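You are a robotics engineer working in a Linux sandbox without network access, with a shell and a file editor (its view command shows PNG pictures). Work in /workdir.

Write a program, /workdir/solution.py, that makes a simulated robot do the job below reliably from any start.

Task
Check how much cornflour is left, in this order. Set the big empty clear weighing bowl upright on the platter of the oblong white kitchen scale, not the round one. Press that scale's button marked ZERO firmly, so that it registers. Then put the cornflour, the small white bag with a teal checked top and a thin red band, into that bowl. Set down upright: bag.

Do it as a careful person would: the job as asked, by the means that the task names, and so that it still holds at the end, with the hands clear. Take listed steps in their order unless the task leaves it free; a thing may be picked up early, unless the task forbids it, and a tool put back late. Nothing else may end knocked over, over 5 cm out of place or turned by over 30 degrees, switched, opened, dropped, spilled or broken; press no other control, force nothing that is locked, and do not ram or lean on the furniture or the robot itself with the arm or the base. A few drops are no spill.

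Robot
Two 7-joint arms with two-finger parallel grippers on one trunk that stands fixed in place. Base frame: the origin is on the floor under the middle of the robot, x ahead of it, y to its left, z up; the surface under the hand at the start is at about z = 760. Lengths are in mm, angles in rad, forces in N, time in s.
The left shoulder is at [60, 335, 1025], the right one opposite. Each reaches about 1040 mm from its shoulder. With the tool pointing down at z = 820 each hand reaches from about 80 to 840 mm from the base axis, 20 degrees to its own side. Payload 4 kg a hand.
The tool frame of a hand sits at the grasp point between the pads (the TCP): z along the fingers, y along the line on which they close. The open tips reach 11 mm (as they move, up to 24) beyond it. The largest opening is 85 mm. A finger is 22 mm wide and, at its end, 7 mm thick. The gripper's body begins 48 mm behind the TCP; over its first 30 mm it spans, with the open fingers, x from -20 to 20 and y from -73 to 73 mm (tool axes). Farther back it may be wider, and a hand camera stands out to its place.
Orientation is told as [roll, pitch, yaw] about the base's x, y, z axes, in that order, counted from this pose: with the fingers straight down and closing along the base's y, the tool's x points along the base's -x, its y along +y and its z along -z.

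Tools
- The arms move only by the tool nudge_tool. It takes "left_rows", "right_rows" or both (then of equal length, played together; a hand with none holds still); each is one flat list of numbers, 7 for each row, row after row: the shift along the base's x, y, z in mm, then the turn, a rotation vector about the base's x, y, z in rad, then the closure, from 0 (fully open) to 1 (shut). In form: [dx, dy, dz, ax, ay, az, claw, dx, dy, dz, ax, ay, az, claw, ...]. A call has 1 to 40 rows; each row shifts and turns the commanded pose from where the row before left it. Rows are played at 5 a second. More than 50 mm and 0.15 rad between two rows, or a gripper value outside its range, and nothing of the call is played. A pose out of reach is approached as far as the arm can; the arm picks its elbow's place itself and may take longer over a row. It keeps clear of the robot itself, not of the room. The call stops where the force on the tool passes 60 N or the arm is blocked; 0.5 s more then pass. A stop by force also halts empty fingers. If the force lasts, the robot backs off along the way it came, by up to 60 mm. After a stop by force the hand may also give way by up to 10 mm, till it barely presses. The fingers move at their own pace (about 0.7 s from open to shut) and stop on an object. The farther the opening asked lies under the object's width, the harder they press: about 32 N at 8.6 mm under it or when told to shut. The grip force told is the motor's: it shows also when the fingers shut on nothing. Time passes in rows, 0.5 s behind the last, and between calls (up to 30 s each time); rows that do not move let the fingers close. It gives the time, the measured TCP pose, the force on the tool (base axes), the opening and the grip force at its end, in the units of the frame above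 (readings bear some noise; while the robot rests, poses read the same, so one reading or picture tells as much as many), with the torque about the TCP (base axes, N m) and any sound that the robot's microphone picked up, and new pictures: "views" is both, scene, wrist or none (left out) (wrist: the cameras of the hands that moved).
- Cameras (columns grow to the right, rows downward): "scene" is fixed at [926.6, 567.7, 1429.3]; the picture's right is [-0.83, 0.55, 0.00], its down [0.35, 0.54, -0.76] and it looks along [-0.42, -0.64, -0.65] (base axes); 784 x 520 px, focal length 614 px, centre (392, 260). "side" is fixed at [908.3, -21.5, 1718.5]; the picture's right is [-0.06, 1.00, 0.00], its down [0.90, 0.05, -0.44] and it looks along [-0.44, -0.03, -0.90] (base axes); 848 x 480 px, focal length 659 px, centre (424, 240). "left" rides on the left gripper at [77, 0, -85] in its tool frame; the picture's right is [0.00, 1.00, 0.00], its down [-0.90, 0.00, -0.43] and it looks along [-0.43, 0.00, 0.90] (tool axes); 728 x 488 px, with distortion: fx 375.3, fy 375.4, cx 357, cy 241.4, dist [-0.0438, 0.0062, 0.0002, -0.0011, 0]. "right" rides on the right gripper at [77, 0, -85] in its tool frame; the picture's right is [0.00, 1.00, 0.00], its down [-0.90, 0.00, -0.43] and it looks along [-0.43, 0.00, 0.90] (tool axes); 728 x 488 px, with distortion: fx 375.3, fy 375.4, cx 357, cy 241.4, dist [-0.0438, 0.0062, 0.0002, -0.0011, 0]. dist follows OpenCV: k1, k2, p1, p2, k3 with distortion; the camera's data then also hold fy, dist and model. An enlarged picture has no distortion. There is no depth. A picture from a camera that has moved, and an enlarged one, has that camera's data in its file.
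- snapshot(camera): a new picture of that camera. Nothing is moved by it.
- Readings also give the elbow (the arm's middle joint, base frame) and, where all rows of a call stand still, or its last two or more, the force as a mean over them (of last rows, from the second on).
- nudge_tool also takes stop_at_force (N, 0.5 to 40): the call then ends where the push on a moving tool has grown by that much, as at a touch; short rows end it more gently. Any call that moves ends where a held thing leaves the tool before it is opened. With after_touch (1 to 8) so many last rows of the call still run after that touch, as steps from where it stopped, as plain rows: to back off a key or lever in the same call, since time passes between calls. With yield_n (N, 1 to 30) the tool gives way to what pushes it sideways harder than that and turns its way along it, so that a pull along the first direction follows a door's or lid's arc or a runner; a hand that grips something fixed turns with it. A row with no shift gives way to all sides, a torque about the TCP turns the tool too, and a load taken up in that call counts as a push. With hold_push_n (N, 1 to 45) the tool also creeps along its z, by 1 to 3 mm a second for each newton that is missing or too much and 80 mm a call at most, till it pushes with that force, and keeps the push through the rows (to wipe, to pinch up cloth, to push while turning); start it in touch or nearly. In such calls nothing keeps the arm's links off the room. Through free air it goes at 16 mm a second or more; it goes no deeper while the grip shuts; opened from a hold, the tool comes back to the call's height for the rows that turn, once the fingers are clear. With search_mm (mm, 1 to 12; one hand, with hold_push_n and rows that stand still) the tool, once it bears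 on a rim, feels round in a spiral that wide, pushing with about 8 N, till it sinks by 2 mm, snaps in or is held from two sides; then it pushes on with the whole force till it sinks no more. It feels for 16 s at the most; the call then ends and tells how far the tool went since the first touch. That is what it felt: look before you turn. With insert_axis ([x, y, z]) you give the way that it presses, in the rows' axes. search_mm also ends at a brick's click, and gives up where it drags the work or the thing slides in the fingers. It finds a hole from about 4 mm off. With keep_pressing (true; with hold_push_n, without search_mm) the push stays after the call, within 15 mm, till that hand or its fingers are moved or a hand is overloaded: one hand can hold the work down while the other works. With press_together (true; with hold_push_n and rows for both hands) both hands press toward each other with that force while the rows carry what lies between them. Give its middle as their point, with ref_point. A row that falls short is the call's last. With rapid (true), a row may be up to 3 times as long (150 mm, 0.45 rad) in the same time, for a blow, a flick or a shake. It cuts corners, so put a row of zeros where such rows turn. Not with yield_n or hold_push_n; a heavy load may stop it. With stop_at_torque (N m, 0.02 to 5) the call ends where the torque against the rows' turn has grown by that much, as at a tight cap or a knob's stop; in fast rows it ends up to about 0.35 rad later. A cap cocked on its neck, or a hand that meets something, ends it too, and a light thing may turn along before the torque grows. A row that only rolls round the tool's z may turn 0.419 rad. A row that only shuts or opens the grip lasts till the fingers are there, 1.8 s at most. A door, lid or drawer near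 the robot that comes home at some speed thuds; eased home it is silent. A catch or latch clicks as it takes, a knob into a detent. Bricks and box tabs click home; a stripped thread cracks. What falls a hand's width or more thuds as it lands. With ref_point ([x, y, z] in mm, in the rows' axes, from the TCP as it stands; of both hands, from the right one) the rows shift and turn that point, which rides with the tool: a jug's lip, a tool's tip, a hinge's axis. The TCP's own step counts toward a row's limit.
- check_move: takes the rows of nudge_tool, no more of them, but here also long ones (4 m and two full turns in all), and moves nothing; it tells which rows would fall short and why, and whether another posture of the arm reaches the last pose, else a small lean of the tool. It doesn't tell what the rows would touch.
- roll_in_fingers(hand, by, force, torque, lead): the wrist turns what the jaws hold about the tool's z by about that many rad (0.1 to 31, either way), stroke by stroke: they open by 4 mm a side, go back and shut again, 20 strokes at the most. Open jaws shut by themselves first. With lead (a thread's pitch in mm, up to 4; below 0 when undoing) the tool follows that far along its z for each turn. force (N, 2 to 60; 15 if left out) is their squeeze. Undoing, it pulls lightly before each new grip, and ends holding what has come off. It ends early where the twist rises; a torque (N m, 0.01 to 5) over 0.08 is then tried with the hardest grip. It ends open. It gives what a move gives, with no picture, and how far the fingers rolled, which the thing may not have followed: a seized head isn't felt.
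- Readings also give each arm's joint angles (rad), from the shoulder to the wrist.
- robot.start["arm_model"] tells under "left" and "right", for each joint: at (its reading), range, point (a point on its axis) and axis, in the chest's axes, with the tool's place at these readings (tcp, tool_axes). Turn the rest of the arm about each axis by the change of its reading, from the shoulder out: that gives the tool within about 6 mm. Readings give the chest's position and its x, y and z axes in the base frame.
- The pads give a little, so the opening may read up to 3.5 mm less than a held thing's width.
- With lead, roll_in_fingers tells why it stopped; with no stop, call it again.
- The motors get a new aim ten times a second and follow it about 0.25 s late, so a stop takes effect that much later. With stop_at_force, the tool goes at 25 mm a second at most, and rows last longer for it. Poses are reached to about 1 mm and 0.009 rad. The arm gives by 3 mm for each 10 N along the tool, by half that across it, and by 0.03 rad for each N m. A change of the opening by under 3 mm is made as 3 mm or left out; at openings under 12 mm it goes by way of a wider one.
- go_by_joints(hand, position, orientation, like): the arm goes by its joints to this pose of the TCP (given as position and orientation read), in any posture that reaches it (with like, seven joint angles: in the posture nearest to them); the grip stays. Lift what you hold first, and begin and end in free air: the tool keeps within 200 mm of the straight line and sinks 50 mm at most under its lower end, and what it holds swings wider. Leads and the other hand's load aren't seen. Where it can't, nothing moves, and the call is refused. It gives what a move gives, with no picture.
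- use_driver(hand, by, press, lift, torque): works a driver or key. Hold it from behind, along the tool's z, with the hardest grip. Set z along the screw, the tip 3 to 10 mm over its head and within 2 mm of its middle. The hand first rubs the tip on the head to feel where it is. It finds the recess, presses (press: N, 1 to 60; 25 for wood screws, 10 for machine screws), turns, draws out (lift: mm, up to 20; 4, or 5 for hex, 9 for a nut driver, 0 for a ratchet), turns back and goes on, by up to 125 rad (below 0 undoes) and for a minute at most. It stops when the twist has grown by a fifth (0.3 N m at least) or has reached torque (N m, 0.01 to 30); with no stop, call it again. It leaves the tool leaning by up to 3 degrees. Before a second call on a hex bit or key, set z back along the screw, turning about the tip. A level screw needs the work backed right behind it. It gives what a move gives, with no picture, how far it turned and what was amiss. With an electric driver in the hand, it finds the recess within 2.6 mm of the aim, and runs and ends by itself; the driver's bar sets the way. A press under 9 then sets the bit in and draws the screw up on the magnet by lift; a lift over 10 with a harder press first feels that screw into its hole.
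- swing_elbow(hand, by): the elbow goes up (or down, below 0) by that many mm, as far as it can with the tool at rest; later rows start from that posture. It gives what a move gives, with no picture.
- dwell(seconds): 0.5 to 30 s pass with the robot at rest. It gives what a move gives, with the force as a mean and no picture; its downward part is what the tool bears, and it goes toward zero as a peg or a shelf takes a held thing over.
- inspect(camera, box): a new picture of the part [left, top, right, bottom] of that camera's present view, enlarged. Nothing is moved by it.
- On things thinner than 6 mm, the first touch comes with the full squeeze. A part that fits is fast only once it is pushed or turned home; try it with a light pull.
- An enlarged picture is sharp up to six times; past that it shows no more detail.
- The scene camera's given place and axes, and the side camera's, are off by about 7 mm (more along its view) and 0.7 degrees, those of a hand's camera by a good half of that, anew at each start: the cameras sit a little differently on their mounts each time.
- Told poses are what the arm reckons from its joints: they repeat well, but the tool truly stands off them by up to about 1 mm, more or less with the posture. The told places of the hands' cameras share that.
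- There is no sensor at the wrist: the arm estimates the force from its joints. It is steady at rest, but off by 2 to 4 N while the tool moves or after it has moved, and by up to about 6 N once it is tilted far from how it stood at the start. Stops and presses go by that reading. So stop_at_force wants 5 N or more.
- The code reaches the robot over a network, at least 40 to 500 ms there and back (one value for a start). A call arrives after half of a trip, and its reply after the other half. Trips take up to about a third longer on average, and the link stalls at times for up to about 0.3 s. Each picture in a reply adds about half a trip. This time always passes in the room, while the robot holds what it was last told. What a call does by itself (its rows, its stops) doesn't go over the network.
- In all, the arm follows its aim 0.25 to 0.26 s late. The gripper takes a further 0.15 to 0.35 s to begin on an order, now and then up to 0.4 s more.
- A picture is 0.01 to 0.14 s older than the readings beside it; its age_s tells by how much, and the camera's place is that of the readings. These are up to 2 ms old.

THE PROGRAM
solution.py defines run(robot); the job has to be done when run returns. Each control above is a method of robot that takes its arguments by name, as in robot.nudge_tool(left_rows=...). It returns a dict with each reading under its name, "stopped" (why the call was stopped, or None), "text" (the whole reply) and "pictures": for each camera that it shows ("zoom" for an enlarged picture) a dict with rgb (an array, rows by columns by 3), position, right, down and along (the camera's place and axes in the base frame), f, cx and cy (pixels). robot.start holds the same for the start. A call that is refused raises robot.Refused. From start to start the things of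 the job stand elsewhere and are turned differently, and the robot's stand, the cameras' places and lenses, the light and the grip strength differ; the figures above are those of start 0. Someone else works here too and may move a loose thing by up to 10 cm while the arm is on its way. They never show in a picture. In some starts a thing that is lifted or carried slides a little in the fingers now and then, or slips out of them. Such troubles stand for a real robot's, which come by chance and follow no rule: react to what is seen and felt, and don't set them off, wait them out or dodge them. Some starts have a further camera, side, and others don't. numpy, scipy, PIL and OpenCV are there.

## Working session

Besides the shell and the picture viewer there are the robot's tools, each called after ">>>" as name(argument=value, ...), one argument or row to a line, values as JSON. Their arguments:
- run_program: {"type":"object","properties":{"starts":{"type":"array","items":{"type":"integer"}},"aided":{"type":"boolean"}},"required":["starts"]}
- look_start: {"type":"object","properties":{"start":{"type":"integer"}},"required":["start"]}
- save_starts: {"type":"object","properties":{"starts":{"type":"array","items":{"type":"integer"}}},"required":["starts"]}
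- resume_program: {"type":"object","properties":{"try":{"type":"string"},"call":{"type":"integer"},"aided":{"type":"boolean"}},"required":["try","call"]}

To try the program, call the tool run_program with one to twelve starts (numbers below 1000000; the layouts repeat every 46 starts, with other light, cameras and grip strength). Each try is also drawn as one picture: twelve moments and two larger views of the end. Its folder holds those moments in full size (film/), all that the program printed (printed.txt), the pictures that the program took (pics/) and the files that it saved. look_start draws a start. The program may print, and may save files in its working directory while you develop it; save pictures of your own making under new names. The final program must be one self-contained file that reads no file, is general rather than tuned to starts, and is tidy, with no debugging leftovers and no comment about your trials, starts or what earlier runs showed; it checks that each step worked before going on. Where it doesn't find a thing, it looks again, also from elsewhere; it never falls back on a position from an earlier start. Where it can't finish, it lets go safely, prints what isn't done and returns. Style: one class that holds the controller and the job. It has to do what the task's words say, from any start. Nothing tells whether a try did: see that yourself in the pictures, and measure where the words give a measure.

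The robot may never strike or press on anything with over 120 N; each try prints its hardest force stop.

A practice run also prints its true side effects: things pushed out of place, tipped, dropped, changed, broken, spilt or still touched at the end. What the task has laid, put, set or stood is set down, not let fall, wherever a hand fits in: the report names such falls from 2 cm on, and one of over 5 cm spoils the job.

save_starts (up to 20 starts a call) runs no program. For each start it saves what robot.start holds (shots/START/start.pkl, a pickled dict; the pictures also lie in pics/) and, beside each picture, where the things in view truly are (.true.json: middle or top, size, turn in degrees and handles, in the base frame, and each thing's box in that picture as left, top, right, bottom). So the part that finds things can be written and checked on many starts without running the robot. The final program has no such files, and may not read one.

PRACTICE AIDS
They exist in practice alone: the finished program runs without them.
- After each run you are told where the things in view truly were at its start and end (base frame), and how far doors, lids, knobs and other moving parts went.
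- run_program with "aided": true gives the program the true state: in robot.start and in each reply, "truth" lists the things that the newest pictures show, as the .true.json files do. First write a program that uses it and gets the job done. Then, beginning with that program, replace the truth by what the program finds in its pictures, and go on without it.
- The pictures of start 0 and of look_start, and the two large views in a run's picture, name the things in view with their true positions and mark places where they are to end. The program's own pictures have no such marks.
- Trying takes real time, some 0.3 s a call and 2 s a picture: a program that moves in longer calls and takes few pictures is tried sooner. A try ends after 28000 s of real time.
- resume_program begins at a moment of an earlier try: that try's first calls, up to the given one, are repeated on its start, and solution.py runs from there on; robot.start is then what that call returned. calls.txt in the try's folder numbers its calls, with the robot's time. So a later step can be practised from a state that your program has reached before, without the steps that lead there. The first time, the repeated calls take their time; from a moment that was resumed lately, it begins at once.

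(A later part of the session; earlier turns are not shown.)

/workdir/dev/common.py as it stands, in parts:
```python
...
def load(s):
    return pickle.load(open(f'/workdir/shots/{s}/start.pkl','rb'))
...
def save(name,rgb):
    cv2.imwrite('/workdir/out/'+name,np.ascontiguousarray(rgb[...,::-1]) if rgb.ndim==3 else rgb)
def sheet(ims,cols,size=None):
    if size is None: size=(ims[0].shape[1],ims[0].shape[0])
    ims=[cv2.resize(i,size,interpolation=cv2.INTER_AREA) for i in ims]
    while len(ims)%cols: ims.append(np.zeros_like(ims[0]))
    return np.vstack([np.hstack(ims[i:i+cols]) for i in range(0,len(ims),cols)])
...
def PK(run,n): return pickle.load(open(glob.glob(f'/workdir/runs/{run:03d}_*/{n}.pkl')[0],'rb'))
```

```bash
cd /workdir; cat runs/008_start0/printed.txt | sed -e 's/T \[[^]]*\]//; s/q \[[^]]*\]//; s/.name.: .[a-z ]*., //; s/.handles.*now/now/; s/\.0\b//g' | cut -c1-200; cd dev; python3 -c "
from common import *
save('b.png',sheet([PK(8,'s%dz'%i)['rgb'][:,180:600] for i in range(8)],4,(340,420)))
"
```

```text
r [ 656. -148.  944.] err [ 1.2 -1.5  0.4] [ 0.1  0.  -0.1] F [-2.8, -0.3, -1.2]  w 0 23.2  t 7.9
r [ 673. -215.  822.] err [-0.  -0.4  0.4] [ 0.  -0.1 -0.1] F [-3.1, 1.6, 0.9]  w 0 22.9  t 9.8
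r [ 673. -215.  816.] err [-0.   0.1  0.5] [ 0.1  0.  -0.1] F [-2.2, 0.6, -0.4]  w 0 23.4  t 10.6
[]
TRUE {'centre': [675, -220, 787], now': -0, 'shut_open': [0, 2]}
r [ 673. -215.  815.] err [ 0.2  0.7 -0.1] [ 0.1  0.  -0.1] F [-2.3, 1, 1.2]  w 0 21.8  t 11.4
[]
TRUE {'centre': [675, -220, 787], now': 0.5, 'shut_open': [0, 2]}
r [ 673. -215.  813.] err [-0.5 -0.   0.4] [-0.3  0.2  0.3] F [-1.6, 1.7, 2.8]  w 0 22.4  t 12.5
['heard: click']
TRUE {'centre': [675, -220, 786], now': 1.5, 'shut_open': [0, 2]}
r [ 673. -215.  812.] err [-0.4 -0.3  1.7] [ 0.1 -0.2 -0.1] F [-4.6, 2.4, 5.7]  w 0 22.6  t 13.3
[]
TRUE {'centre': [675, -220, 786], now': 1.5, 'shut_open': [0, 2]}
r [ 673. -215.  810.] err [-0.3 -0.2  3. ] [ 0.1 -0.3  0. ] F [-7.5, 1.1, 10.2]  w 0 21.9  t 14.2
[]
TRUE {'centre': [675, -220, 786], now': 1.5, 'shut_open': [0, 2]}
r [ 673. -215.  809.] err [-0.4 -0.1  4.4] [-0.2  0.1  0.3] F [-9.7, 0.8, 17]  w 0 22.1  t 15
[]
TRUE {'centre': [675, -220, 786], now': 1.5, 'shut_open': [0, 2]}
r [ 673. -215.  807.] err [-0.4 -0.   5.8] [-0.2  0.2  0.4] F [-13.6, 0.1, 26.5]  w 0 21.8  t 15.8
[]
TRUE {'centre': [675, -220, 786], now': 1.5, 'shut_open': [0, 2]}
r [ 673. -215.  806.] err [-0.2 -0.2  7.2] [-0.   0.  -0.3] F [-16.9, -0.1, 36.3]  w 0 22.1  t 16.7
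[]
TRUE {'centre': [675, -220, 786], now': 1.6, 'shut_open': [0, 2]}
r [ 673. -215.  804.] err [-0.2  0.1  8.6] [-0.2  0.1  0.5] F [-23.5, -1.1, 50.1]  w 0 22.5  t 17.5
[]
TRUE {'centre': [675, -220, 786], now': 1.6, 'shut_open': [0, 2]}
r [ 656. -148.  944.] err [  0.8   0.7 -31.6] [ 0.6 -0.1 -0.7] F [-4.1, 0.1, -0.9]  w 0 22.6  t 19.2
[]
r [ 658. -148.  913.] err [0. 0. 0.] [0. 0. 0.] F [-4.2, 0.9, -0.4]  w 85.2 0.1  t 21.1
TRUE {'centre': [708, -288, 780], 'yaw': 171, 'tilt': 0, 'foot_top_z': [760, 800]}
r [ 500. -150. 1000.] err [-0.7  0.1  0.1] [ 0.1 -0.1  0.2] F [1.2, -1.3, -3.7]  w 85.2 0  t 25.9
l [712. 244. 832.] err [-0.1  0.8  0.5] [-0.1  0.1 -0.2] F [-2.4, -0.4, -0.5]  w 85.2 0  t 28.8
l [711. 245. 833.] err [0. 0. 0.] [0. 0. 0.] F [-2.8, -0.3, -1.9]  w 38.4 3.2  t 30.8
l [712. 245. 833.] err [0. 0. 0.] [0. 0. 0.] F [-2.9, 0.5, -1.2]  w 34.8 5.4  t 31.9
l [712. 245. 833.] err [0. 0. 0.] [0. 0. 0.] F [-3.1, 0.6, -1.1]  w 30.8 6.8  t 33.2
l [712. 245. 833.] err [0. 0. 0.] [0. 0. 0.] F [-3.3, 0.5, -1.1]  w 27.6 8.1  t 34.4
l [712. 245. 833.] err [0. 0. 0.] [0. 0. 0.] F [-3.5, 0.6, 0.2]  w 24 9.7  t 35.8
l [712. 245. 833.] err [0. 0. 0.] [0. 0. 0.] F [-3.5, 0.4, 0.3]  w 20 13.2  t 37.6
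TRUE {'centre': [713, 247, 822], 'corners': [[695, 203, 829], [750, 292, 882], [747, 294, 882], [671, 209, 761]], 'top_z': 883}
l [712. 244. 892.] err [ 0.1 -0.1 -0.6] [0.2 0.2 0.1] F [-1, -1.1, -3.3]  w 19.6 12.2  t 39.2
TRUE {'centre': [714, 247, 880], 'corners': [[697, 202, 886], [750, 292, 941], [746, 294, 940], [674, 208, 818]], 'top_z': 942}
STOP stopped in row 17 (left hand): the force on the tool changed by as much as was asked; the commanded pose now lies on the row's line, as far along as the tool got
l [712. 244. 812.] err [ 1.6 -0.2 22.1] [0.2 0.1 0.1] F [-1.7, -0.9, -0.4]  w 19.2 9.9  t 43.4
TRUE {'centre': [716, 247, 822], 'corners': [[699, 201, 842], [750, 292, 884], [746, 293, 884], [676, 209, 761]], 'top_z': 885}
l [712. 243. 833.] err [0. 0. 0.] [0. 0. 0.] F [-2.4, -1.5, -1.8]  w 84.8 0  t 45.2
TRUE {'centre': [719, 247, 822], 'corners': [[701, 202, 844], [761, 291, 882], [728, 287, 843], [676, 209, 761]], 'top_z': 884}
l [712. 244. 832.] err [ 0.5 -0.1 -0.2] [ 0.2 -0.1 -0.3] F [-1.7, -0.2, -2.1]  w 84.8 0.1  t 46.2
l [712. 244. 831.] err [0. 0. 0.] [0. 0. 0.] F [-2.1, 0.1, -2.2]  w 9.2 31.6  t 48
l [712. 244. 892.] err [ 0.1  0.2 -0.1] [-0.2  0.   0.1] F [-1.7, -1.1, -3.7]  w 8 32  t 49.3
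TRUE {'centre': [717, 248, 881], 'corners': [[694, 202, 821], [749, 292, 944], [745, 294, 943], [679, 210, 820]], 'top_z': 944}
l [712. 244. 832.] err [0.1 0.1 1.4] [0.3 0.  0.1] F [-2.1, -0.4, -0.7]  w 5.2 30.7  t 62.1
TRUE {'centre': [717, 248, 821], 'corners': [[695, 201, 761], [748, 293, 883], [745, 295, 882], [679, 208, 761]], 'top_z': 883}
l [712. 244. 833.] err [0. 0. 0.] [0. 0. 0.] F [-1.1, -1, -0.5]  w 85.2 0  t 64.1
TRUE {'centre': [722, 248, 822], 'corners': [[709, 201, 844], [762, 294, 882], [728, 289, 843], [681, 206, 762]], 'top_z': 884}
l [712. 244. 962.] err [-0.4  0.3  0.2] [0.3 0.1 0.1] F [-2.1, -2, -1.3]  w 85.2 0.1  t 65.7
TRUE {'centre': [722, 248, 822], 'corners': [[709, 201, 844], [762, 294, 882], [728, 289, 843], [681, 206, 762]], 'top_z': 884}
```

View /workdir/out/b.png

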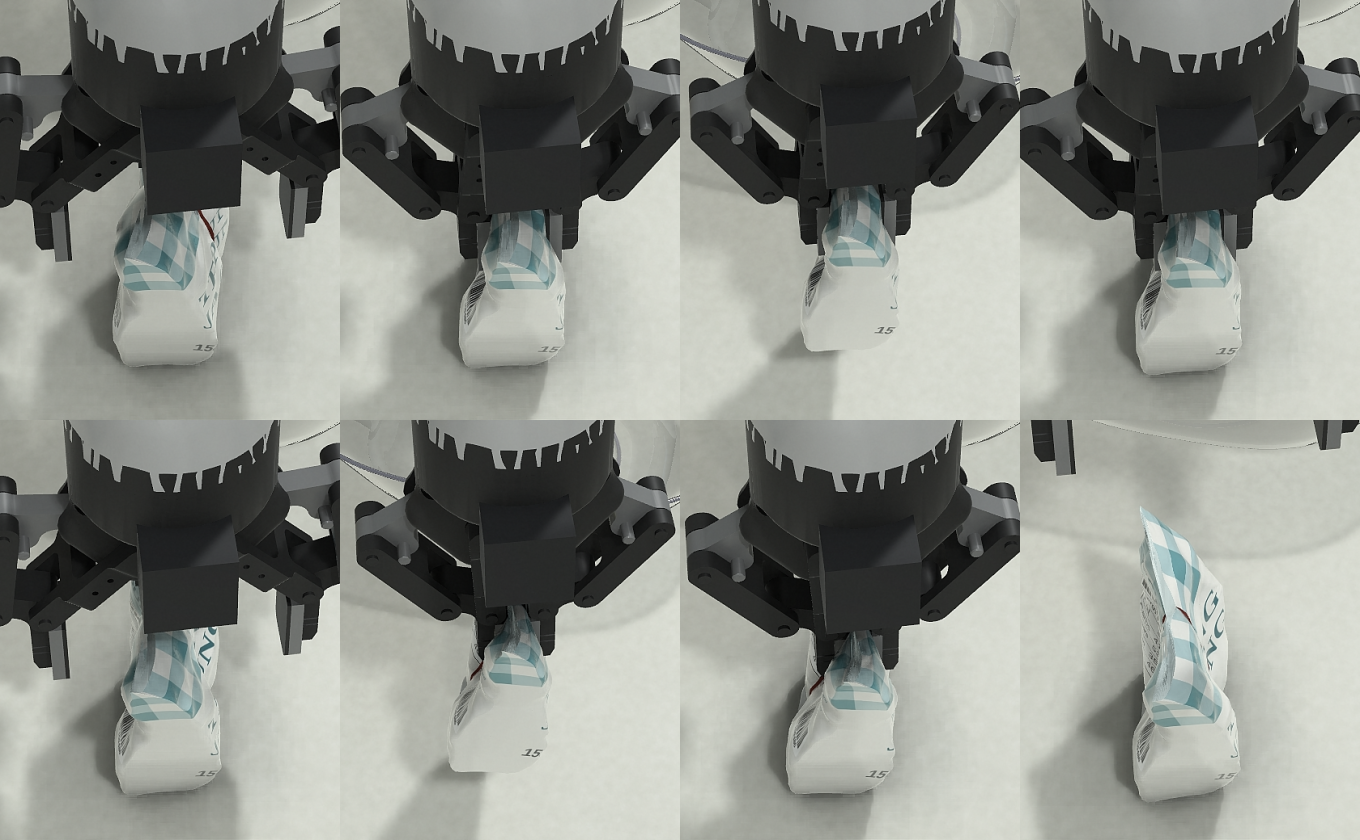

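```bash
cd /workdir/dev; cat > a1.py <<'E'
import itertools, pickle
import numpy as np, cv2
from scipy.spatial.transform import Rotation as Rot
rad=np.radians
HANDS=('left','right');SIDE={'left':1,'right':-1}
TABLE=760.;PLATTER=800.;WRIST=309.5
def frame(p): return Rot.from_euler('ZXY',[p[3],p[4],-p[5]]).as_matrix()*[1,-1,-1]
def unit(a): return np.array([np.cos(a),np.sin(a),0.])
def wrap(a): return (a+np.pi)%(2*np.pi)-np.pi
def pose(xyz,h,roll=0.,pitch=0.): return np.r_[xyz,h,roll,pitch].astype(float)
def back(p,d): return np.r_[p[:3]-d*frame(p)[:,2],p[3:]]
def up(p,d): return p+[0,0,d,0,0,0]
def turned(v,a): return Rot.from_rotvec([0,0,a]).apply(v)
HAND_POINTS=np.array([(x*sx,y*sy,z) for x,y,z in((11,35,20),(20,60,-20),(20,73,-55),(38,20,-80),(56,25,-80),(40,40,-130)) for sx in(1,-1) for sy in(1,-1)]+[(70,0,-80),(96,0,-100)],float)
class Job:
    def __init__(s,robot):
        s.robot=robot;s.state=robot.start;s.claw={h:0. for h in HANDS};s.n=0
        s.shoulder={h:np.array([60,335*SIDE[h],1025.]) for h in HANDS}
        s.at={};s.take_truth(robot.start)
    def log(s,*a): print('%.0f'%s.state['time'],*a)
    def take_truth(s,r):
        for t in r['truth']:
            n={'weighing bowl':'bowl','cornflour bag':'bag','scale platter':'plat','scale zero button':'zero'}.get(t['name'])
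            if n in('bowl','bag'):
                if 'yaw' in t: s.at[n]=np.r_[t['centre'][:2],t['foot_top_z'][0],rad(t['yaw'])]
                else:
                    c=np.array(t['corners']);e=c[:,:2]-c[:,:2].mean(0);v=np.linalg.svd(e)[2][0]
                    s.at[n]=np.r_[t['centre'][:2],c[:,2].min(),np.arctan2(v[1],v[0])]
                s.raw=dict(getattr(s,'raw',{}),**{n:{k:v for k,v in t.items() if k in('centre','yaw','tilt','top_z','foot_top_z')}})
            if n=='plat':s.plat=np.array(t['top'])
            if n=='zero':s.zero=np.array(t['handles'][0])
    def look(s,cam,tag=''):
        r=s.robot.snapshot(camera=cam);p=r['pictures'][cam];s.take_truth(r)
        s.n+=1;pickle.dump(dict(p,truth=r['truth'],cam=cam,rgb=cv2.imencode('.png',p['rgb'])[1],state={k:v for k,v in s.state.items() if k not in('pictures','text','truth','arm_model')}),open('v%02d_%s.pkl'%(s.n,tag),'wb'))
    def tool(s,h):
        p=np.array(s.state[h+'_position']);R=Rot.from_euler('xyz',s.state[h+'_orientation']).as_matrix()*[-1,1,-1]
        a,r,t=Rot.from_matrix(R*[1,-1,-1]).as_euler('ZXY')
        w=p-WRIST*R[:,2]-s.shoulder[h];g=np.arctan2(w[1],w[0])-SIDE[h]*s.state[h+'_joint angles'][6]
        return np.r_[p,g+wrap(a-g),r,-t]
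    def wrist(s,h,p): return p[:3]-WRIST*frame(p)[:,2]-s.shoulder[h]
    def unwound(s,h,p):
        w=s.wrist(h,p);az=np.arctan2(w[1],w[0]);q=p.copy();q[3]=az+wrap(p[3]-az);return q
    def strain(s,h,*ps):
        c=0
        for p in ps:
            w=s.wrist(h,p);r=np.linalg.norm(w);tw=abs(p[3]-np.arctan2(w[1],w[0]))
            if r>728 or r<270 or np.hypot(*w[:2])<150 or tw>2.9:return np.inf
            c=max(c,(max(0,r-660)/45)**2+(max(0,380-r)/70)**2+(max(0,tw-1.8)/.7)**2)
        return c
    def rows(s,h,ws,step,turn):
        a=s.tool(h);out=[]
        for b in ws:
            n=int(max(1,np.ceil(np.linalg.norm(b[:3]-a[:3])/step),np.ceil(np.abs(b[3:]-a[3:]).sum()/turn)))
            ps=np.linspace(a,b,n+1)
            for u,v in zip(ps,ps[1:]): out.append([*(v[:3]-u[:3]),*Rot.from_matrix(frame(v)@frame(u).T).as_rotvec(),s.claw[h]])
            a=b
        return np.array(out)
    def reaches(s,h,*ws):
        r=s.rows(h,ws,250,.7)
        try:t=s.robot.check_move(**{h+'_rows':r.ravel().tolist()})['text']
        except s.robot.Refused as e:t=str(e)
        if 'every row is in reach' not in t:s.log('  no',len(r),t[:170])
        return 'every row is in reach' in t
    def go(s,h,*ws,step=45,turn=.14,**kw):
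        r=s.rows(h,ws,step,turn)
        for i in range(0,len(r),40):
            s.state=s.robot.nudge_tool(**{h+'_rows':r[i:i+40].ravel().tolist()},**kw)
            if s.state.get('heard'):s.log('HEARD',s.state['heard'])
            if s.state['stopped']:s.log('STOP',s.state['stopped'][:150],np.round(s.tool(h)[:3]-ws[-1][:3]));return False
        e=s.tool(h)-ws[-1]
        if np.abs(e[:3]).max()>4 or np.abs(e[3:]).max()>.04:s.log('SHORT',np.round(e,2),s.state[h+'_joint angles']);return False
        return True
    def grip(s,h,c):
        s.claw[h]=c;s.state=s.robot.nudge_tool(**{h+'_rows':[0,0,0,0,0,0,c]*2});return s.state[h+'_grip_width']
    def park(s,h):
        p=s.unwound(h,pose([330,SIDE[h]*590,1060],SIDE[h]*.7))
        if np.linalg.norm(s.tool(h)[:3]-p[:3])>30:s.go(h,p)
    def other(s,h):return 'left' if h=='right' else 'right'
    def carry(s,g,src,dst,height):
        off=g[:3]-src[:3];turn=dst[3]
        way=[up(g,height-src[2])]
        for f in np.linspace(0,1,7)[1:]:
            a=turn*min(1,f*1.2);c=src[:3]+f*(dst[:3]-src[:3]);c[2]=height
            way.append(pose(c+turned(off,a),g[3]+a,*g[4:]))
        return way+[up(way[-1],dst[2]-height)]
    def bowl_plans(s):
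        b=s.at['bowl'];za=np.arctan2(*(s.zero-s.plat)[1::-1]);bag=s.at['bag']
        d=s.plat[:2]-b[:2];t=np.clip((bag[:2]-b[:2])@d/(d@d),0,1);gap=np.linalg.norm(b[:2]+t*d-bag[:2])
        height=TABLE+145 if gap<215 else PLATTER+25
        for h,k,flip,pitch in itertools.product(HANDS,range(4),(1,-1),rad([0,15,-15,30,-30])):
            side=b[3]+k*np.pi/2;r,slope=(90,rad(24.5)) if k%2 else (123,rad(32))
            g=s.unwound(h,pose(b[:3]+[0,0,65-9*np.cos(slope)]+unit(side)*(r-9*np.sin(slope)),side-flip*np.pi/2,-flip*slope,pitch))
            pts=np.vstack([p[:3]+HAND_POINTS@frame(p).T for p in(g,back(g,40))]);pts=pts[pts[:,2]<TABLE+135]
            room=np.linalg.norm(pts[:,:2]-bag[:2],axis=1).min()-55
            if room<5:continue
            for end in([za] if k%2 else[za+np.pi/2,za-np.pi/2]):
                for turn in wrap(end-side)+np.array([0,2*np.pi,-2*np.pi]):
                    if abs(turn)>4:continue
                    way=s.carry(g,b,np.r_[s.plat,turn],height)
                    c=s.strain(h,back(g,110),g,*way,back(way[-1],90))+abs(pitch)*2+abs(turn)*.5+(0 if k%2 else 3)+max(0,45-room)/15+.1*abs(g[3]-s.tool(h)[3])
                    if np.isfinite(c):yield c,h,g,way,(k,flip,round(np.degrees(pitch)),round(np.degrees(turn)),round(height))
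    def bag_plans(s):
        b=s.at['bag'];w=s.at['bowl'];dst=np.r_[w[:2],w[2]+4]
        for h,k,skew,pitch in itertools.product(HANDS,(0,1),rad([0,10,-10,20,-20,30,-30,38,-38,45,-45]),rad([0,15,25,35,42,48,-15,-25])):
            g=pose(b[:3]+[0,0,70],b[3]+k*np.pi+skew,0,pitch)
            g=back(g,14*abs(np.sin(2*pitch)));g[:3]-=frame(g)[:,1]*10*np.sin(-skew)*np.sin(2*pitch)*-1*-1
            g=s.unwound(h,g);c0=s.strain(h,g,back(g,110))+abs(pitch)*2+(abs(skew)/.2)**2+(pitch<0)*1
            if not np.isfinite(c0):continue
            best=[]
            for end in np.arange(-np.pi,np.pi,rad(12)):
                e=s.unwound(h,pose(dst+turned(g[:3]-b[:3],end-g[3]),end,0,pitch))
                best.append((s.strain(h,e,up(e,80))+abs(np.sin(end-w[3]))+.3*abs(e[3]-g[3]),e[3]-g[3]))
            c,turn=min(best)
            if np.isfinite(c):
                way=s.carry(g,b,np.r_[dst,turn],w[2]+85)
                yield c0+c+s.strain(h,*way)*.2,h,g,way,(k,round(np.degrees(skew)),round(np.degrees(pitch)),round(np.degrees(turn)))
    def choose(s,plans):
        plans=sorted(plans,key=lambda p:p[0])
        for c,h,g,way,info in plans[:25]:
            if not np.isfinite(c):break
            s.park(s.other(h))
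            if s.reaches(h,back(g,110),g,*way):
                s.log('plan',h,round(c,1),info);return h,g,way
        s.log('NO PLAN',len(plans))
    def transfer(s,name,plans,opened,shut,release):
        for attempt in range(5):
            plan=s.choose(plans())
            if not plan:return False
            h,g,way=plan;was=s.at[name].copy();s.claw[h]=opened
            moved=lambda:np.abs(s.at[name]-was)[:2].max()>4
            s.go(h,back(g,110));s.look(h,name+'_hover')
            if moved():s.log('MOVED at hover',was,s.at[name]);continue
            s.go(h,back(g,55),step=25);s.look(h,name+'_near')
            if moved():s.log('MOVED at near',was,s.at[name]);s.go(h,back(g,110));continue
            s.go(h,g,step=20);s.look(h,name+'_at')
            if moved():s.log('MOVED at grasp',was,s.at[name])
            w=s.grip(h,shut);s.log('width',w,s.state[h+'_finger_force'])
            ok=s.go(h,way[0],step=20);s.look(h,name+'_lift');s.log('lifted',s.raw[name],s.state[h+'_grip_width'],np.round(s.tool(h)[:3]))
            if ok:
                ok=s.go(h,*way[1:-1],step=30,turn=.12);s.look(h,name+'_over');s.look('scene',name+'_overs');s.log('over',s.raw[name],s.state[h+'_grip_width'],np.round(s.tool(h)[:3]-way[-1][:3]))
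            if not ok:
                s.robot.dwell(seconds=1);s.look('scene',name+'_lost');s.look(h,name+'_lost');s.log('LOST',s.raw[name]);s.grip(h,opened);s.go(h,up(s.tool(h),60));s.look(h,name+'_lost2')
                if abs(s.at[name][2]-TABLE)>6:return False
                continue
            s.go(h,up(way[-1],20),step=15);s.go(h,up(way[-1],-6),step=3,stop_at_force=6)
            s.grip(h,release);s.go(h,back(s.tool(h),110),step=25);s.look(h,name+'_set');s.look('scene',name+'_sets');s.log('set',s.raw[name],s.plat)
            return True
    def press(s):
        h=min(HANDS,key=lambda h:np.linalg.norm(s.plat-s.shoulder[h]));s.park(s.other(h))
        za=np.arctan2(*(s.zero-s.plat)[1::-1]);k=pose(s.zero,za+np.pi,0,rad(30));k[:3]-=frame(k)@[-9,0,24.];k=s.unwound(h,k)
        s.claw[h]=0;s.go(h,up(back(k,130),20));s.look(h,'key')
        s.claw[h]=1;s.go(h,up(back(k,50),12),up(k,12),step=20)
        s.go(h,up(k,-8),step=2,stop_at_force=12)
        s.go(h,up(k,12),up(back(k,130),20))
    def run(s):
        h=min(HANDS,key=lambda h:np.linalg.norm(s.plat-s.shoulder[h]));s.park(s.other(h))
        d=s.plat-s.shoulder[h];az=np.arctan2(d[1],d[0]);c=(s.plat+s.zero)/2
        p=pose([0,0,0],az,0,rad(30));R=frame(p);p[:3]=c-290*(R@[-.431,0,.902])-R@[77,0,-85]
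        s.go(h,s.unwound(h,p));s.look(h,'scale')
        if not s.transfer('bowl',s.bowl_plans,.45,1,.6):return
        s.press()
        if not s.transfer('bag',s.bag_plans,0,.87,.1):return
        for h in HANDS:s.park(h)
def run(robot):Job(robot).run()
E
cp a1.py ../solution.py
cat > show.sh <<'E'
#!/bin/bash
for n in "$@"; do for d in /workdir/runs/$(printf %03d $n)_*; do echo "== $(basename $d)"; sed -e "s/\.0\b//g; s/'//g" $d/printed.txt | cut -c1-${W:-170}; done; done
E
chmod +x show.sh
```

```text
(no output)
```

>>> run_program(
  starts=[22,30,12],
  aided=true,
)

```text
start 22: the program ran to its end; ended at 112 s after 50 calls; force stops 0; side effects: none; picture: runs/009_start22/film.png
truly, at the start (base frame, mm): weighing bowl middle [563.0, 122.0, 793.0], turned -170.0 degrees; scale platter top [665.0, -286.0, 800.0], turned -135.0 degrees; scale zero button middle [639.0, -184.0, 787.0], slid to -0.0 (shut 0.0, open 2.0); cornflour bag middle [964.0, 434.0, 822.0], turned -103.0 degrees; scale bowl top [563.0, 122.0, 764.0], turned -170.0 degrees; kitchen scale middle [672.0, -253.0, 780.0], turned 171.0 degrees; scale power button middle [726.0, -198.0, 787.0], slid to -0.0 (shut 0.0, open 2.0); round scale tare button middle [720.0, -375.0, 782.0], slid to -0.0 (shut 0.0, open 2.0); round scale power button middle [746.0, -374.0, 782.0], slid to -0.0 (shut 0.0, open 2.0); spatula middle [786.0, -110.0, 766.0], turned -48.0 degrees; flour bowl middle [735.0, -463.0, 816.0], turned -130.0 degrees; round scale middle [734.0, -441.0, 774.0], turned -179.0 degrees; dough piece middle [857.0, -115.0, 771.0]; dough piece middle [872.0, -153.0, 770.0]; dough piece middle [863.0, -80.0, 773.0]
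truly, at the end (base frame, mm): weighing bowl middle [668.0, -291.0, 833.0], turned -163.0 degrees; scale platter top [665.0, -286.0, 800.0], turned -135.0 degrees; scale zero button middle [639.0, -184.0, 787.0], slid to -0.0 (shut 0.0, open 2.0); cornflour bag middle [669.0, -287.0, 866.0]; scale bowl top [668.0, -291.0, 804.0], turned -163.0 degrees
truly, parts that move: scale zero button slides from 0 (shut) to 2 (open) mm: -0 at the start, -0 to 1.2 on the way, -0 at the end; scale power button slides from 0 (shut) to 2 (open) mm: -0 at the start, -0 to -0 on the way, -0 at the end; round scale tare button slides from 0 (shut) to 2 (open) mm: -0 at the start, -0 to -0 on the way, -0 at the end; round scale power button slides from 0 (shut) to 2 (open) mm: -0 at the start, -0 to -0 on the way, -0 at the end
17 plan left 0.6 (3, 1, 15, 4, 825)
29 width 3.2 20.2
31 lifted {'centre': [565.0, 123.0, 858.0], 'yaw': -168.0, 'tilt': 1, 'foot_top_z': [824.0, 893.0]} 3.2 [548. 208. 882.]
36 over {'centre': [666.0, -292.0, 847.0], 'yaw': -164.0, 'tilt': 1, 'foot_top_z': [812.0, 882.0]} 3.2 [-1. -1. 24.]
41 STOP stopped in row 7 (left hand): the force on the tool changed by as much as was asked; the commanded pose now lies on the row's line, as far along as th [ 1. -1. 17.]
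45 set {'centre': [668.0, -291.0, 833.0], 'yaw': -163.0, 'tilt': 0, 'foot_top_z': [800.0, 865.0]} [ 665. -286.  800.]
64 HEARD click
64 STOP stopped in row 10 (right hand): the force on the tool changed by as much as was asked; the commanded pose now lies on the row's line, as far along as  [0. 1. 8.]
70 plan left 19.0 (1, -45, 48, -56)
84 width 16.0 13.9
86 lifted {'centre': [969.0, 445.0, 945.0], 'top_z': 1004.0} 15.4 [951. 436. 963.]
94 over {'centre': [679.0, -290.0, 943.0], 'top_z': 999.0} 14.1 [ 1. -1. 82.]
101 STOP stopped in row 9 (left hand): the force on the tool changed by as much as was asked; the commanded pose now lies on the row's line, as far along as th [-0. -0.  9.]
105 set {'centre': [669.0, -287.0, 866.0], 'top_z': 928.0} [ 665. -286.  800.]

start 30: the program ran to its end; ended at 131 s after 66 calls; force stops 0; side effects: cornflour tipped; picture: runs/009_start30/film.png
truly, at the start (base frame, mm): weighing bowl middle [703.0, 283.0, 793.0], turned -134.0 degrees; scale platter top [700.0, -250.0, 800.0], turned -135.0 degrees; scale zero button middle [675.0, -149.0, 787.0], slid to -0.0 (shut 0.0, open 2.0); cornflour bag middle [905.0, 419.0, 822.0], turned -84.0 degrees; scale bowl top [703.0, 283.0, 764.0], turned -134.0 degrees; kitchen scale middle [707.0, -218.0, 780.0], turned 171.0 degrees; scale power button middle [761.0, -163.0, 787.0], slid to -0.0 (shut 0.0, open 2.0)
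truly, at the end (base frame, mm): weighing bowl middle [702.0, -253.0, 833.0], turned -164.0 degrees; scale platter top [700.0, -250.0, 800.0], turned -135.0 degrees; scale zero button middle [675.0, -149.0, 787.0], slid to -0.0 (shut 0.0, open 2.0); cornflour bag middle [972.0, 381.0, 786.0]; scale bowl top [702.0, -253.0, 804.0], turned -164.0 degrees
truly, parts that move: scale zero button slides from 0 (shut) to 2 (open) mm: -0 at the start, -0 to 1.5 on the way, -0 at the end; scale power button slides from 0 (shut) to 2 (open) mm: -0 at the start, -0 to -0 on the way, -0 at the end; round scale tare button slides from 0 (shut) to 2 (open) mm: -0 at the start, -0 to -0 on the way, -0 at the end; round scale power button slides from 0 (shut) to 2 (open) mm: -0 at the start, -0 to -0 on the way, -0 at the end
18 plan left 0.8 (3, 1, 15, -32, 825)
28 width 3.2 24.7
30 lifted {'centre': [704.0, 284.0, 859.0], 'yaw': -133.0, 'tilt': 1, 'foot_top_z': [824.0, 895.0]} 3.2 [641. 342. 882.]
35 over {'centre': [701.0, -251.0, 853.0], 'yaw': -164.0, 'tilt': 1, 'foot_top_z': [818.0, 888.0]} 3.2 [-0.  1. 24.]
41 STOP stopped in row 9 (left hand): the force on the tool changed by as much as was asked; the commanded pose now lies on the row's line, as far along as th [ 1. -1. 11.]
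45 set {'centre': [702.0, -253.0, 833.0], 'yaw': -164.0, 'tilt': 0, 'foot_top_z': [800.0, 865.0]} [ 700. -250.  800.]
63 HEARD click
63 SHORT [ 0.05 -0.37  7.32 -0.   -0.    0.  ] [0.778, 1.185, 0.733, 0.89, -0.159, 1.286, -1.688]
65 SHORT [-0.15  0.38 -7.37  0.    0.    0.  ] [0.792, 1.114, 0.74, 0.569, -0.129, 1.663, -1.707]
70 plan left 18.6 (0, 45, 48, 15)
79 MOVED at grasp [905.         419.         760.          -1.46607657] [926.         417.         764.          -1.90569139]
82 width 12.5 2.9
83 STOP stopped in row 3 (left hand): the held thing left the tool; the commanded pose is now the measured one [ -2.  -1. -76.]
83 lifted {'centre': [972.0, 381.0, 786.0], 'top_z': 809.0} 11.2 [891. 419. 888.]
83 LOST {'centre': [972.0, 381.0, 786.0], 'top_z': 809.0}
92 plan left 2.9 (1, 0, 48, -39)
105 width 10.8 0.1
107 lifted {'centre': [972.0, 381.0, 786.0], 'top_z': 809.0} 10.8 [962. 379. 964.]
114 over {'centre': [972.0, 381.0, 786.0], 'top_z': 809.0} 10.8 [ 1. -0. 81.]
124 set {'centre': [972.0, 381.0, 786.0], 'top_z': 809.0} [ 700. -250.  800.]

start 12: the program ran to its end; ended at 76 s after 47 calls; force stops 0; side effects: none; picture: runs/009_start12/film.png
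truly, at the start (base frame, mm): weighing bowl middle [292.0, 339.0, 793.0], turned 35.0 degrees; scale platter top [672.0, 218.0, 800.0], turned -90.0 degrees; scale zero button middle [582.0, 271.0, 787.0], slid to -0.0 (shut 0.0, open 2.0); cornflour bag middle [381.0, 768.0, 822.0], turned 133.0 degrees; scale bowl top [292.0, 339.0, 764.0], turned 35.0 degrees; dough piece middle [655.0, 520.0, 772.0]; dough piece middle [651.0, 579.0, 770.0]; dough ball middle [582.0, 694.0, 773.0]; dough piece middle [667.0, 503.0, 773.0]; work tray middle [658.0, 519.0, 774.0], turned -86.0 degrees; spatula middle [634.0, 428.0, 766.0], turned -3.0 degrees; dough piece middle [687.0, 474.0, 771.0]; dough ball middle [624.0, 697.0, 774.0]; dough piece middle [697.0, 500.0, 772.0]; dough ball middle [564.0, 747.0, 773.0]; scale power button middle [654.0, 323.0, 787.0], slid to -0.0 (shut 0.0, open 2.0)
truly, at the end (base frame, mm): weighing bowl middle [671.0, 215.0, 833.0], turned 58.0 degrees; scale platter top [672.0, 218.0, 800.0], turned -90.0 degrees; scale zero button middle [583.0, 271.0, 787.0], slid to -0.0 (shut 0.0, open 2.0); cornflour bag middle [662.0, 209.0, 867.0]; scale bowl top [671.0, 215.0, 804.0], turned 58.0 degrees; dough ball middle [582.0, 694.0, 773.0]; dough ball middle [564.0, 747.0, 773.0]; dough ball middle [624.0, 697.0, 774.0]; dough ball middle [612.0, 744.0, 774.0]; dough piece middle [651.0, 579.0, 770.0]; dough piece middle [655.0, 520.0, 772.0]; work tray middle [658.0, 519.0, 774.0], turned -86.0 degrees; dough ball middle [611.0, 795.0, 772.0]; dough piece middle [667.0, 503.0, 773.0]
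truly, parts that move: scale zero button slides from 0 (shut) to 2 (open) mm: -0 at the start, -0 to 1.3 on the way, -0 at the end; scale power button slides from 0 (shut) to 2 (open) mm: -0 at the start, -0 to -0 on the way, -0 at the end; round scale tare button slides from 0 (shut) to 2 (open) mm: -0 at the start, -0 to -0 on the way, -0 at the end; round scale power button slides from 0 (shut) to 2 (open) mm: -0 at the start, -0 to -0 on the way, -0 at the end
12 plan left 1.5 (1, 1, -30, 25, 825)
21 width 3.2 31.9
23 lifted {'centre': [290.0, 338.0, 858.0], 'yaw': 34.0, 'tilt': 1, 'foot_top_z': [824.0, 893.0]} 3.2 [242. 409. 882.]
27 over {'centre': [671.0, 216.0, 859.0], 'yaw': 58.0, 'tilt': 1, 'foot_top_z': [824.0, 894.0]} 3.2 [ 0. -0. 24.]
31 STOP stopped in row 9 (left hand): the force on the tool changed by as much as was asked; the commanded pose now lies on the row's line, as far along as th [-0. -0.  5.]
34 set {'centre': [671.0, 215.0, 833.0], 'yaw': 58.0, 'tilt': 0, 'foot_top_z': [800.0, 865.0]} [672. 218. 800.]
44 HEARD click
44 STOP stopped in row 11 (left hand): the force on the tool changed by as much as was asked; the commanded pose now lies on the row's line, as far along as t [ 1. -0.  8.]
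46 plan left 0.4 (0, 0, 0, -73)
56 width 15.2 18.7
58 lifted {'centre': [383.0, 765.0, 946.0], 'top_z': 1008.0} 14.4 [381. 768. 955.]
64 over {'centre': [668.0, 212.0, 945.0], 'top_z': 1011.0} 13.7 [ 1.  1. 81.]
68 STOP stopped in row 9 (left hand): the force on the tool changed by as much as was asked; the commanded pose now lies on the row's line, as far along as th [ 1. -1.  8.]
72 set {'centre': [662.0, 209.0, 867.0], 'top_z': 928.0} [672. 218. 800.]
```

```bash
cd /workdir/dev; cat >> common.py <<'E'
def V(f):
    p=pickle.load(open(f,'rb'))
    if p['rgb'].ndim<3: p['rgb']=cv2.imdecode(p['rgb'],cv2.IMREAD_COLOR)
    return p
def VS(run,pat): return [V(f) for f in sorted(glob.glob(f'/workdir/runs/{run}/v*{pat}.pkl'))]
E
ls ../runs/009_start30 | tr '\n' ' '; python3 -c "
from common import *
a=[VS('009_start%d'%s,'bag_'+t)[0]['rgb'] for s in (22,30) for t in('hover','near','at','lift')]
save('a.png',sheet(a,4,(480,322)))
"
```

```text
calls.txt film film.png pics printed.txt solution.py v01_scale.pkl v02_bowl_hover.pkl v03_bowl_near.pkl v04_bowl_at.pkl v05_bowl_lift.pkl v06_bowl_over.pkl v07_bowl_overs.pkl v08_bowl_set.pkl v09_bowl_sets.pkl v10_key.pkl v11_bag_hover.pkl v12_bag_near.pkl v13_bag_at.pkl v14_bag_lift.pkl v15_bag_lost.pkl v16_bag_lost.pkl v17_bag_lost2.pkl v18_bag_hover.pkl v19_bag_near.pkl v20_bag_at.pkl v21_bag_lift.pkl v22_bag_over.pkl v23_bag_overs.pkl v24_bag_set.pkl v25_bag_sets.pkl 
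```

View /workdir/out/a.png

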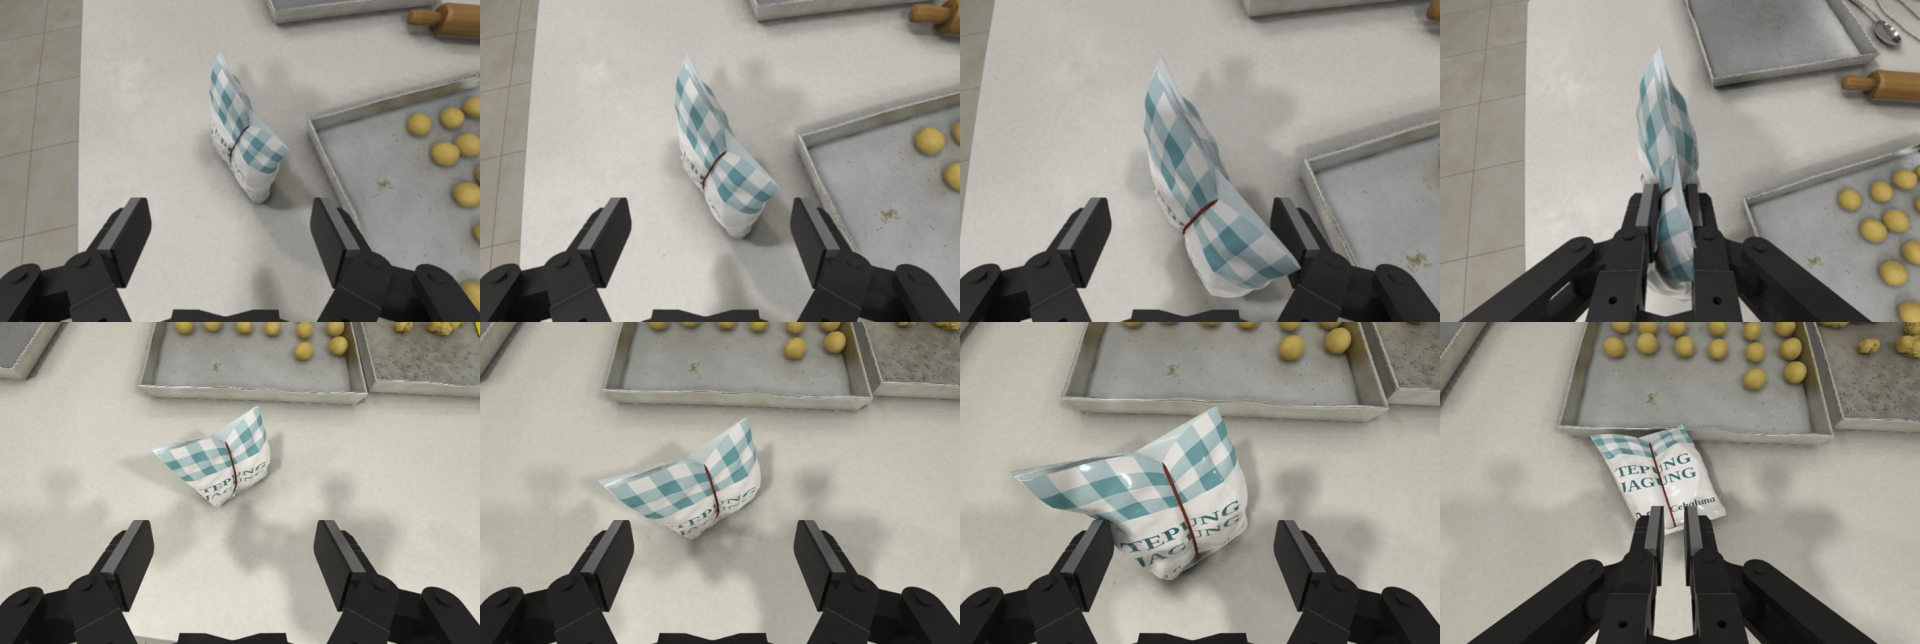

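```bash
cd /workdir/dev; python3 - <<'E'
s=open('a1.py').read()
s=s.replace("g[:3]-=frame(g)[:,1]*10*np.sin(-skew)*np.sin(2*pitch)*-1*-1","g[:3]-=frame(g)[:,1]*18*np.sin(skew)*np.sin(2*pitch)")
s=s.replace("def log(s,*a): print('%.0f'%s.state['time'],*a)","def log(s,*a): print('%.0f'%s.state['time'],*a,file=open('log.txt','a'))")
s=s.replace("65-9*np.cos(slope)]+unit(side)*(r-9*np.sin(slope))","65-16*np.cos(slope)]+unit(side)*(r-16*np.sin(slope))")
s=s.replace("PLATTER+25","PLATTER+32")
s=s.replace("""        s.go(h,up(k,-8),step=2,stop_at_force=12)
""","""        s.go(h,up(k,3),step=5);s.go(h,up(k,-7),up(k,-7),step=2.5);s.log('press',s.state[h+'_contact_force'])
""")
s=s.replace("s.state['stopped'][:150]","s.state['stopped'][:70]")
open('a1.py','w').write(s)
E
sed -i 's/printed.txt/log.txt/; s/s\/\x27\/\/g"/s\/\x27\/\/g; s\/centre: \/\/; s\/foot_top_z\/z\/"/' show.sh; cat show.sh; cp a1.py ../solution.py
```

```text
#!/bin/bash
for n in "$@"; do for d in /workdir/runs/$(printf %03d $n)_*; do echo "== $(basename $d)"; sed -e "s/\.0\b//g; s/'//g; s/centre: //; s/foot_top_z/z/" $d/log.txt | cut -c1-${W:-170}; done; done
```

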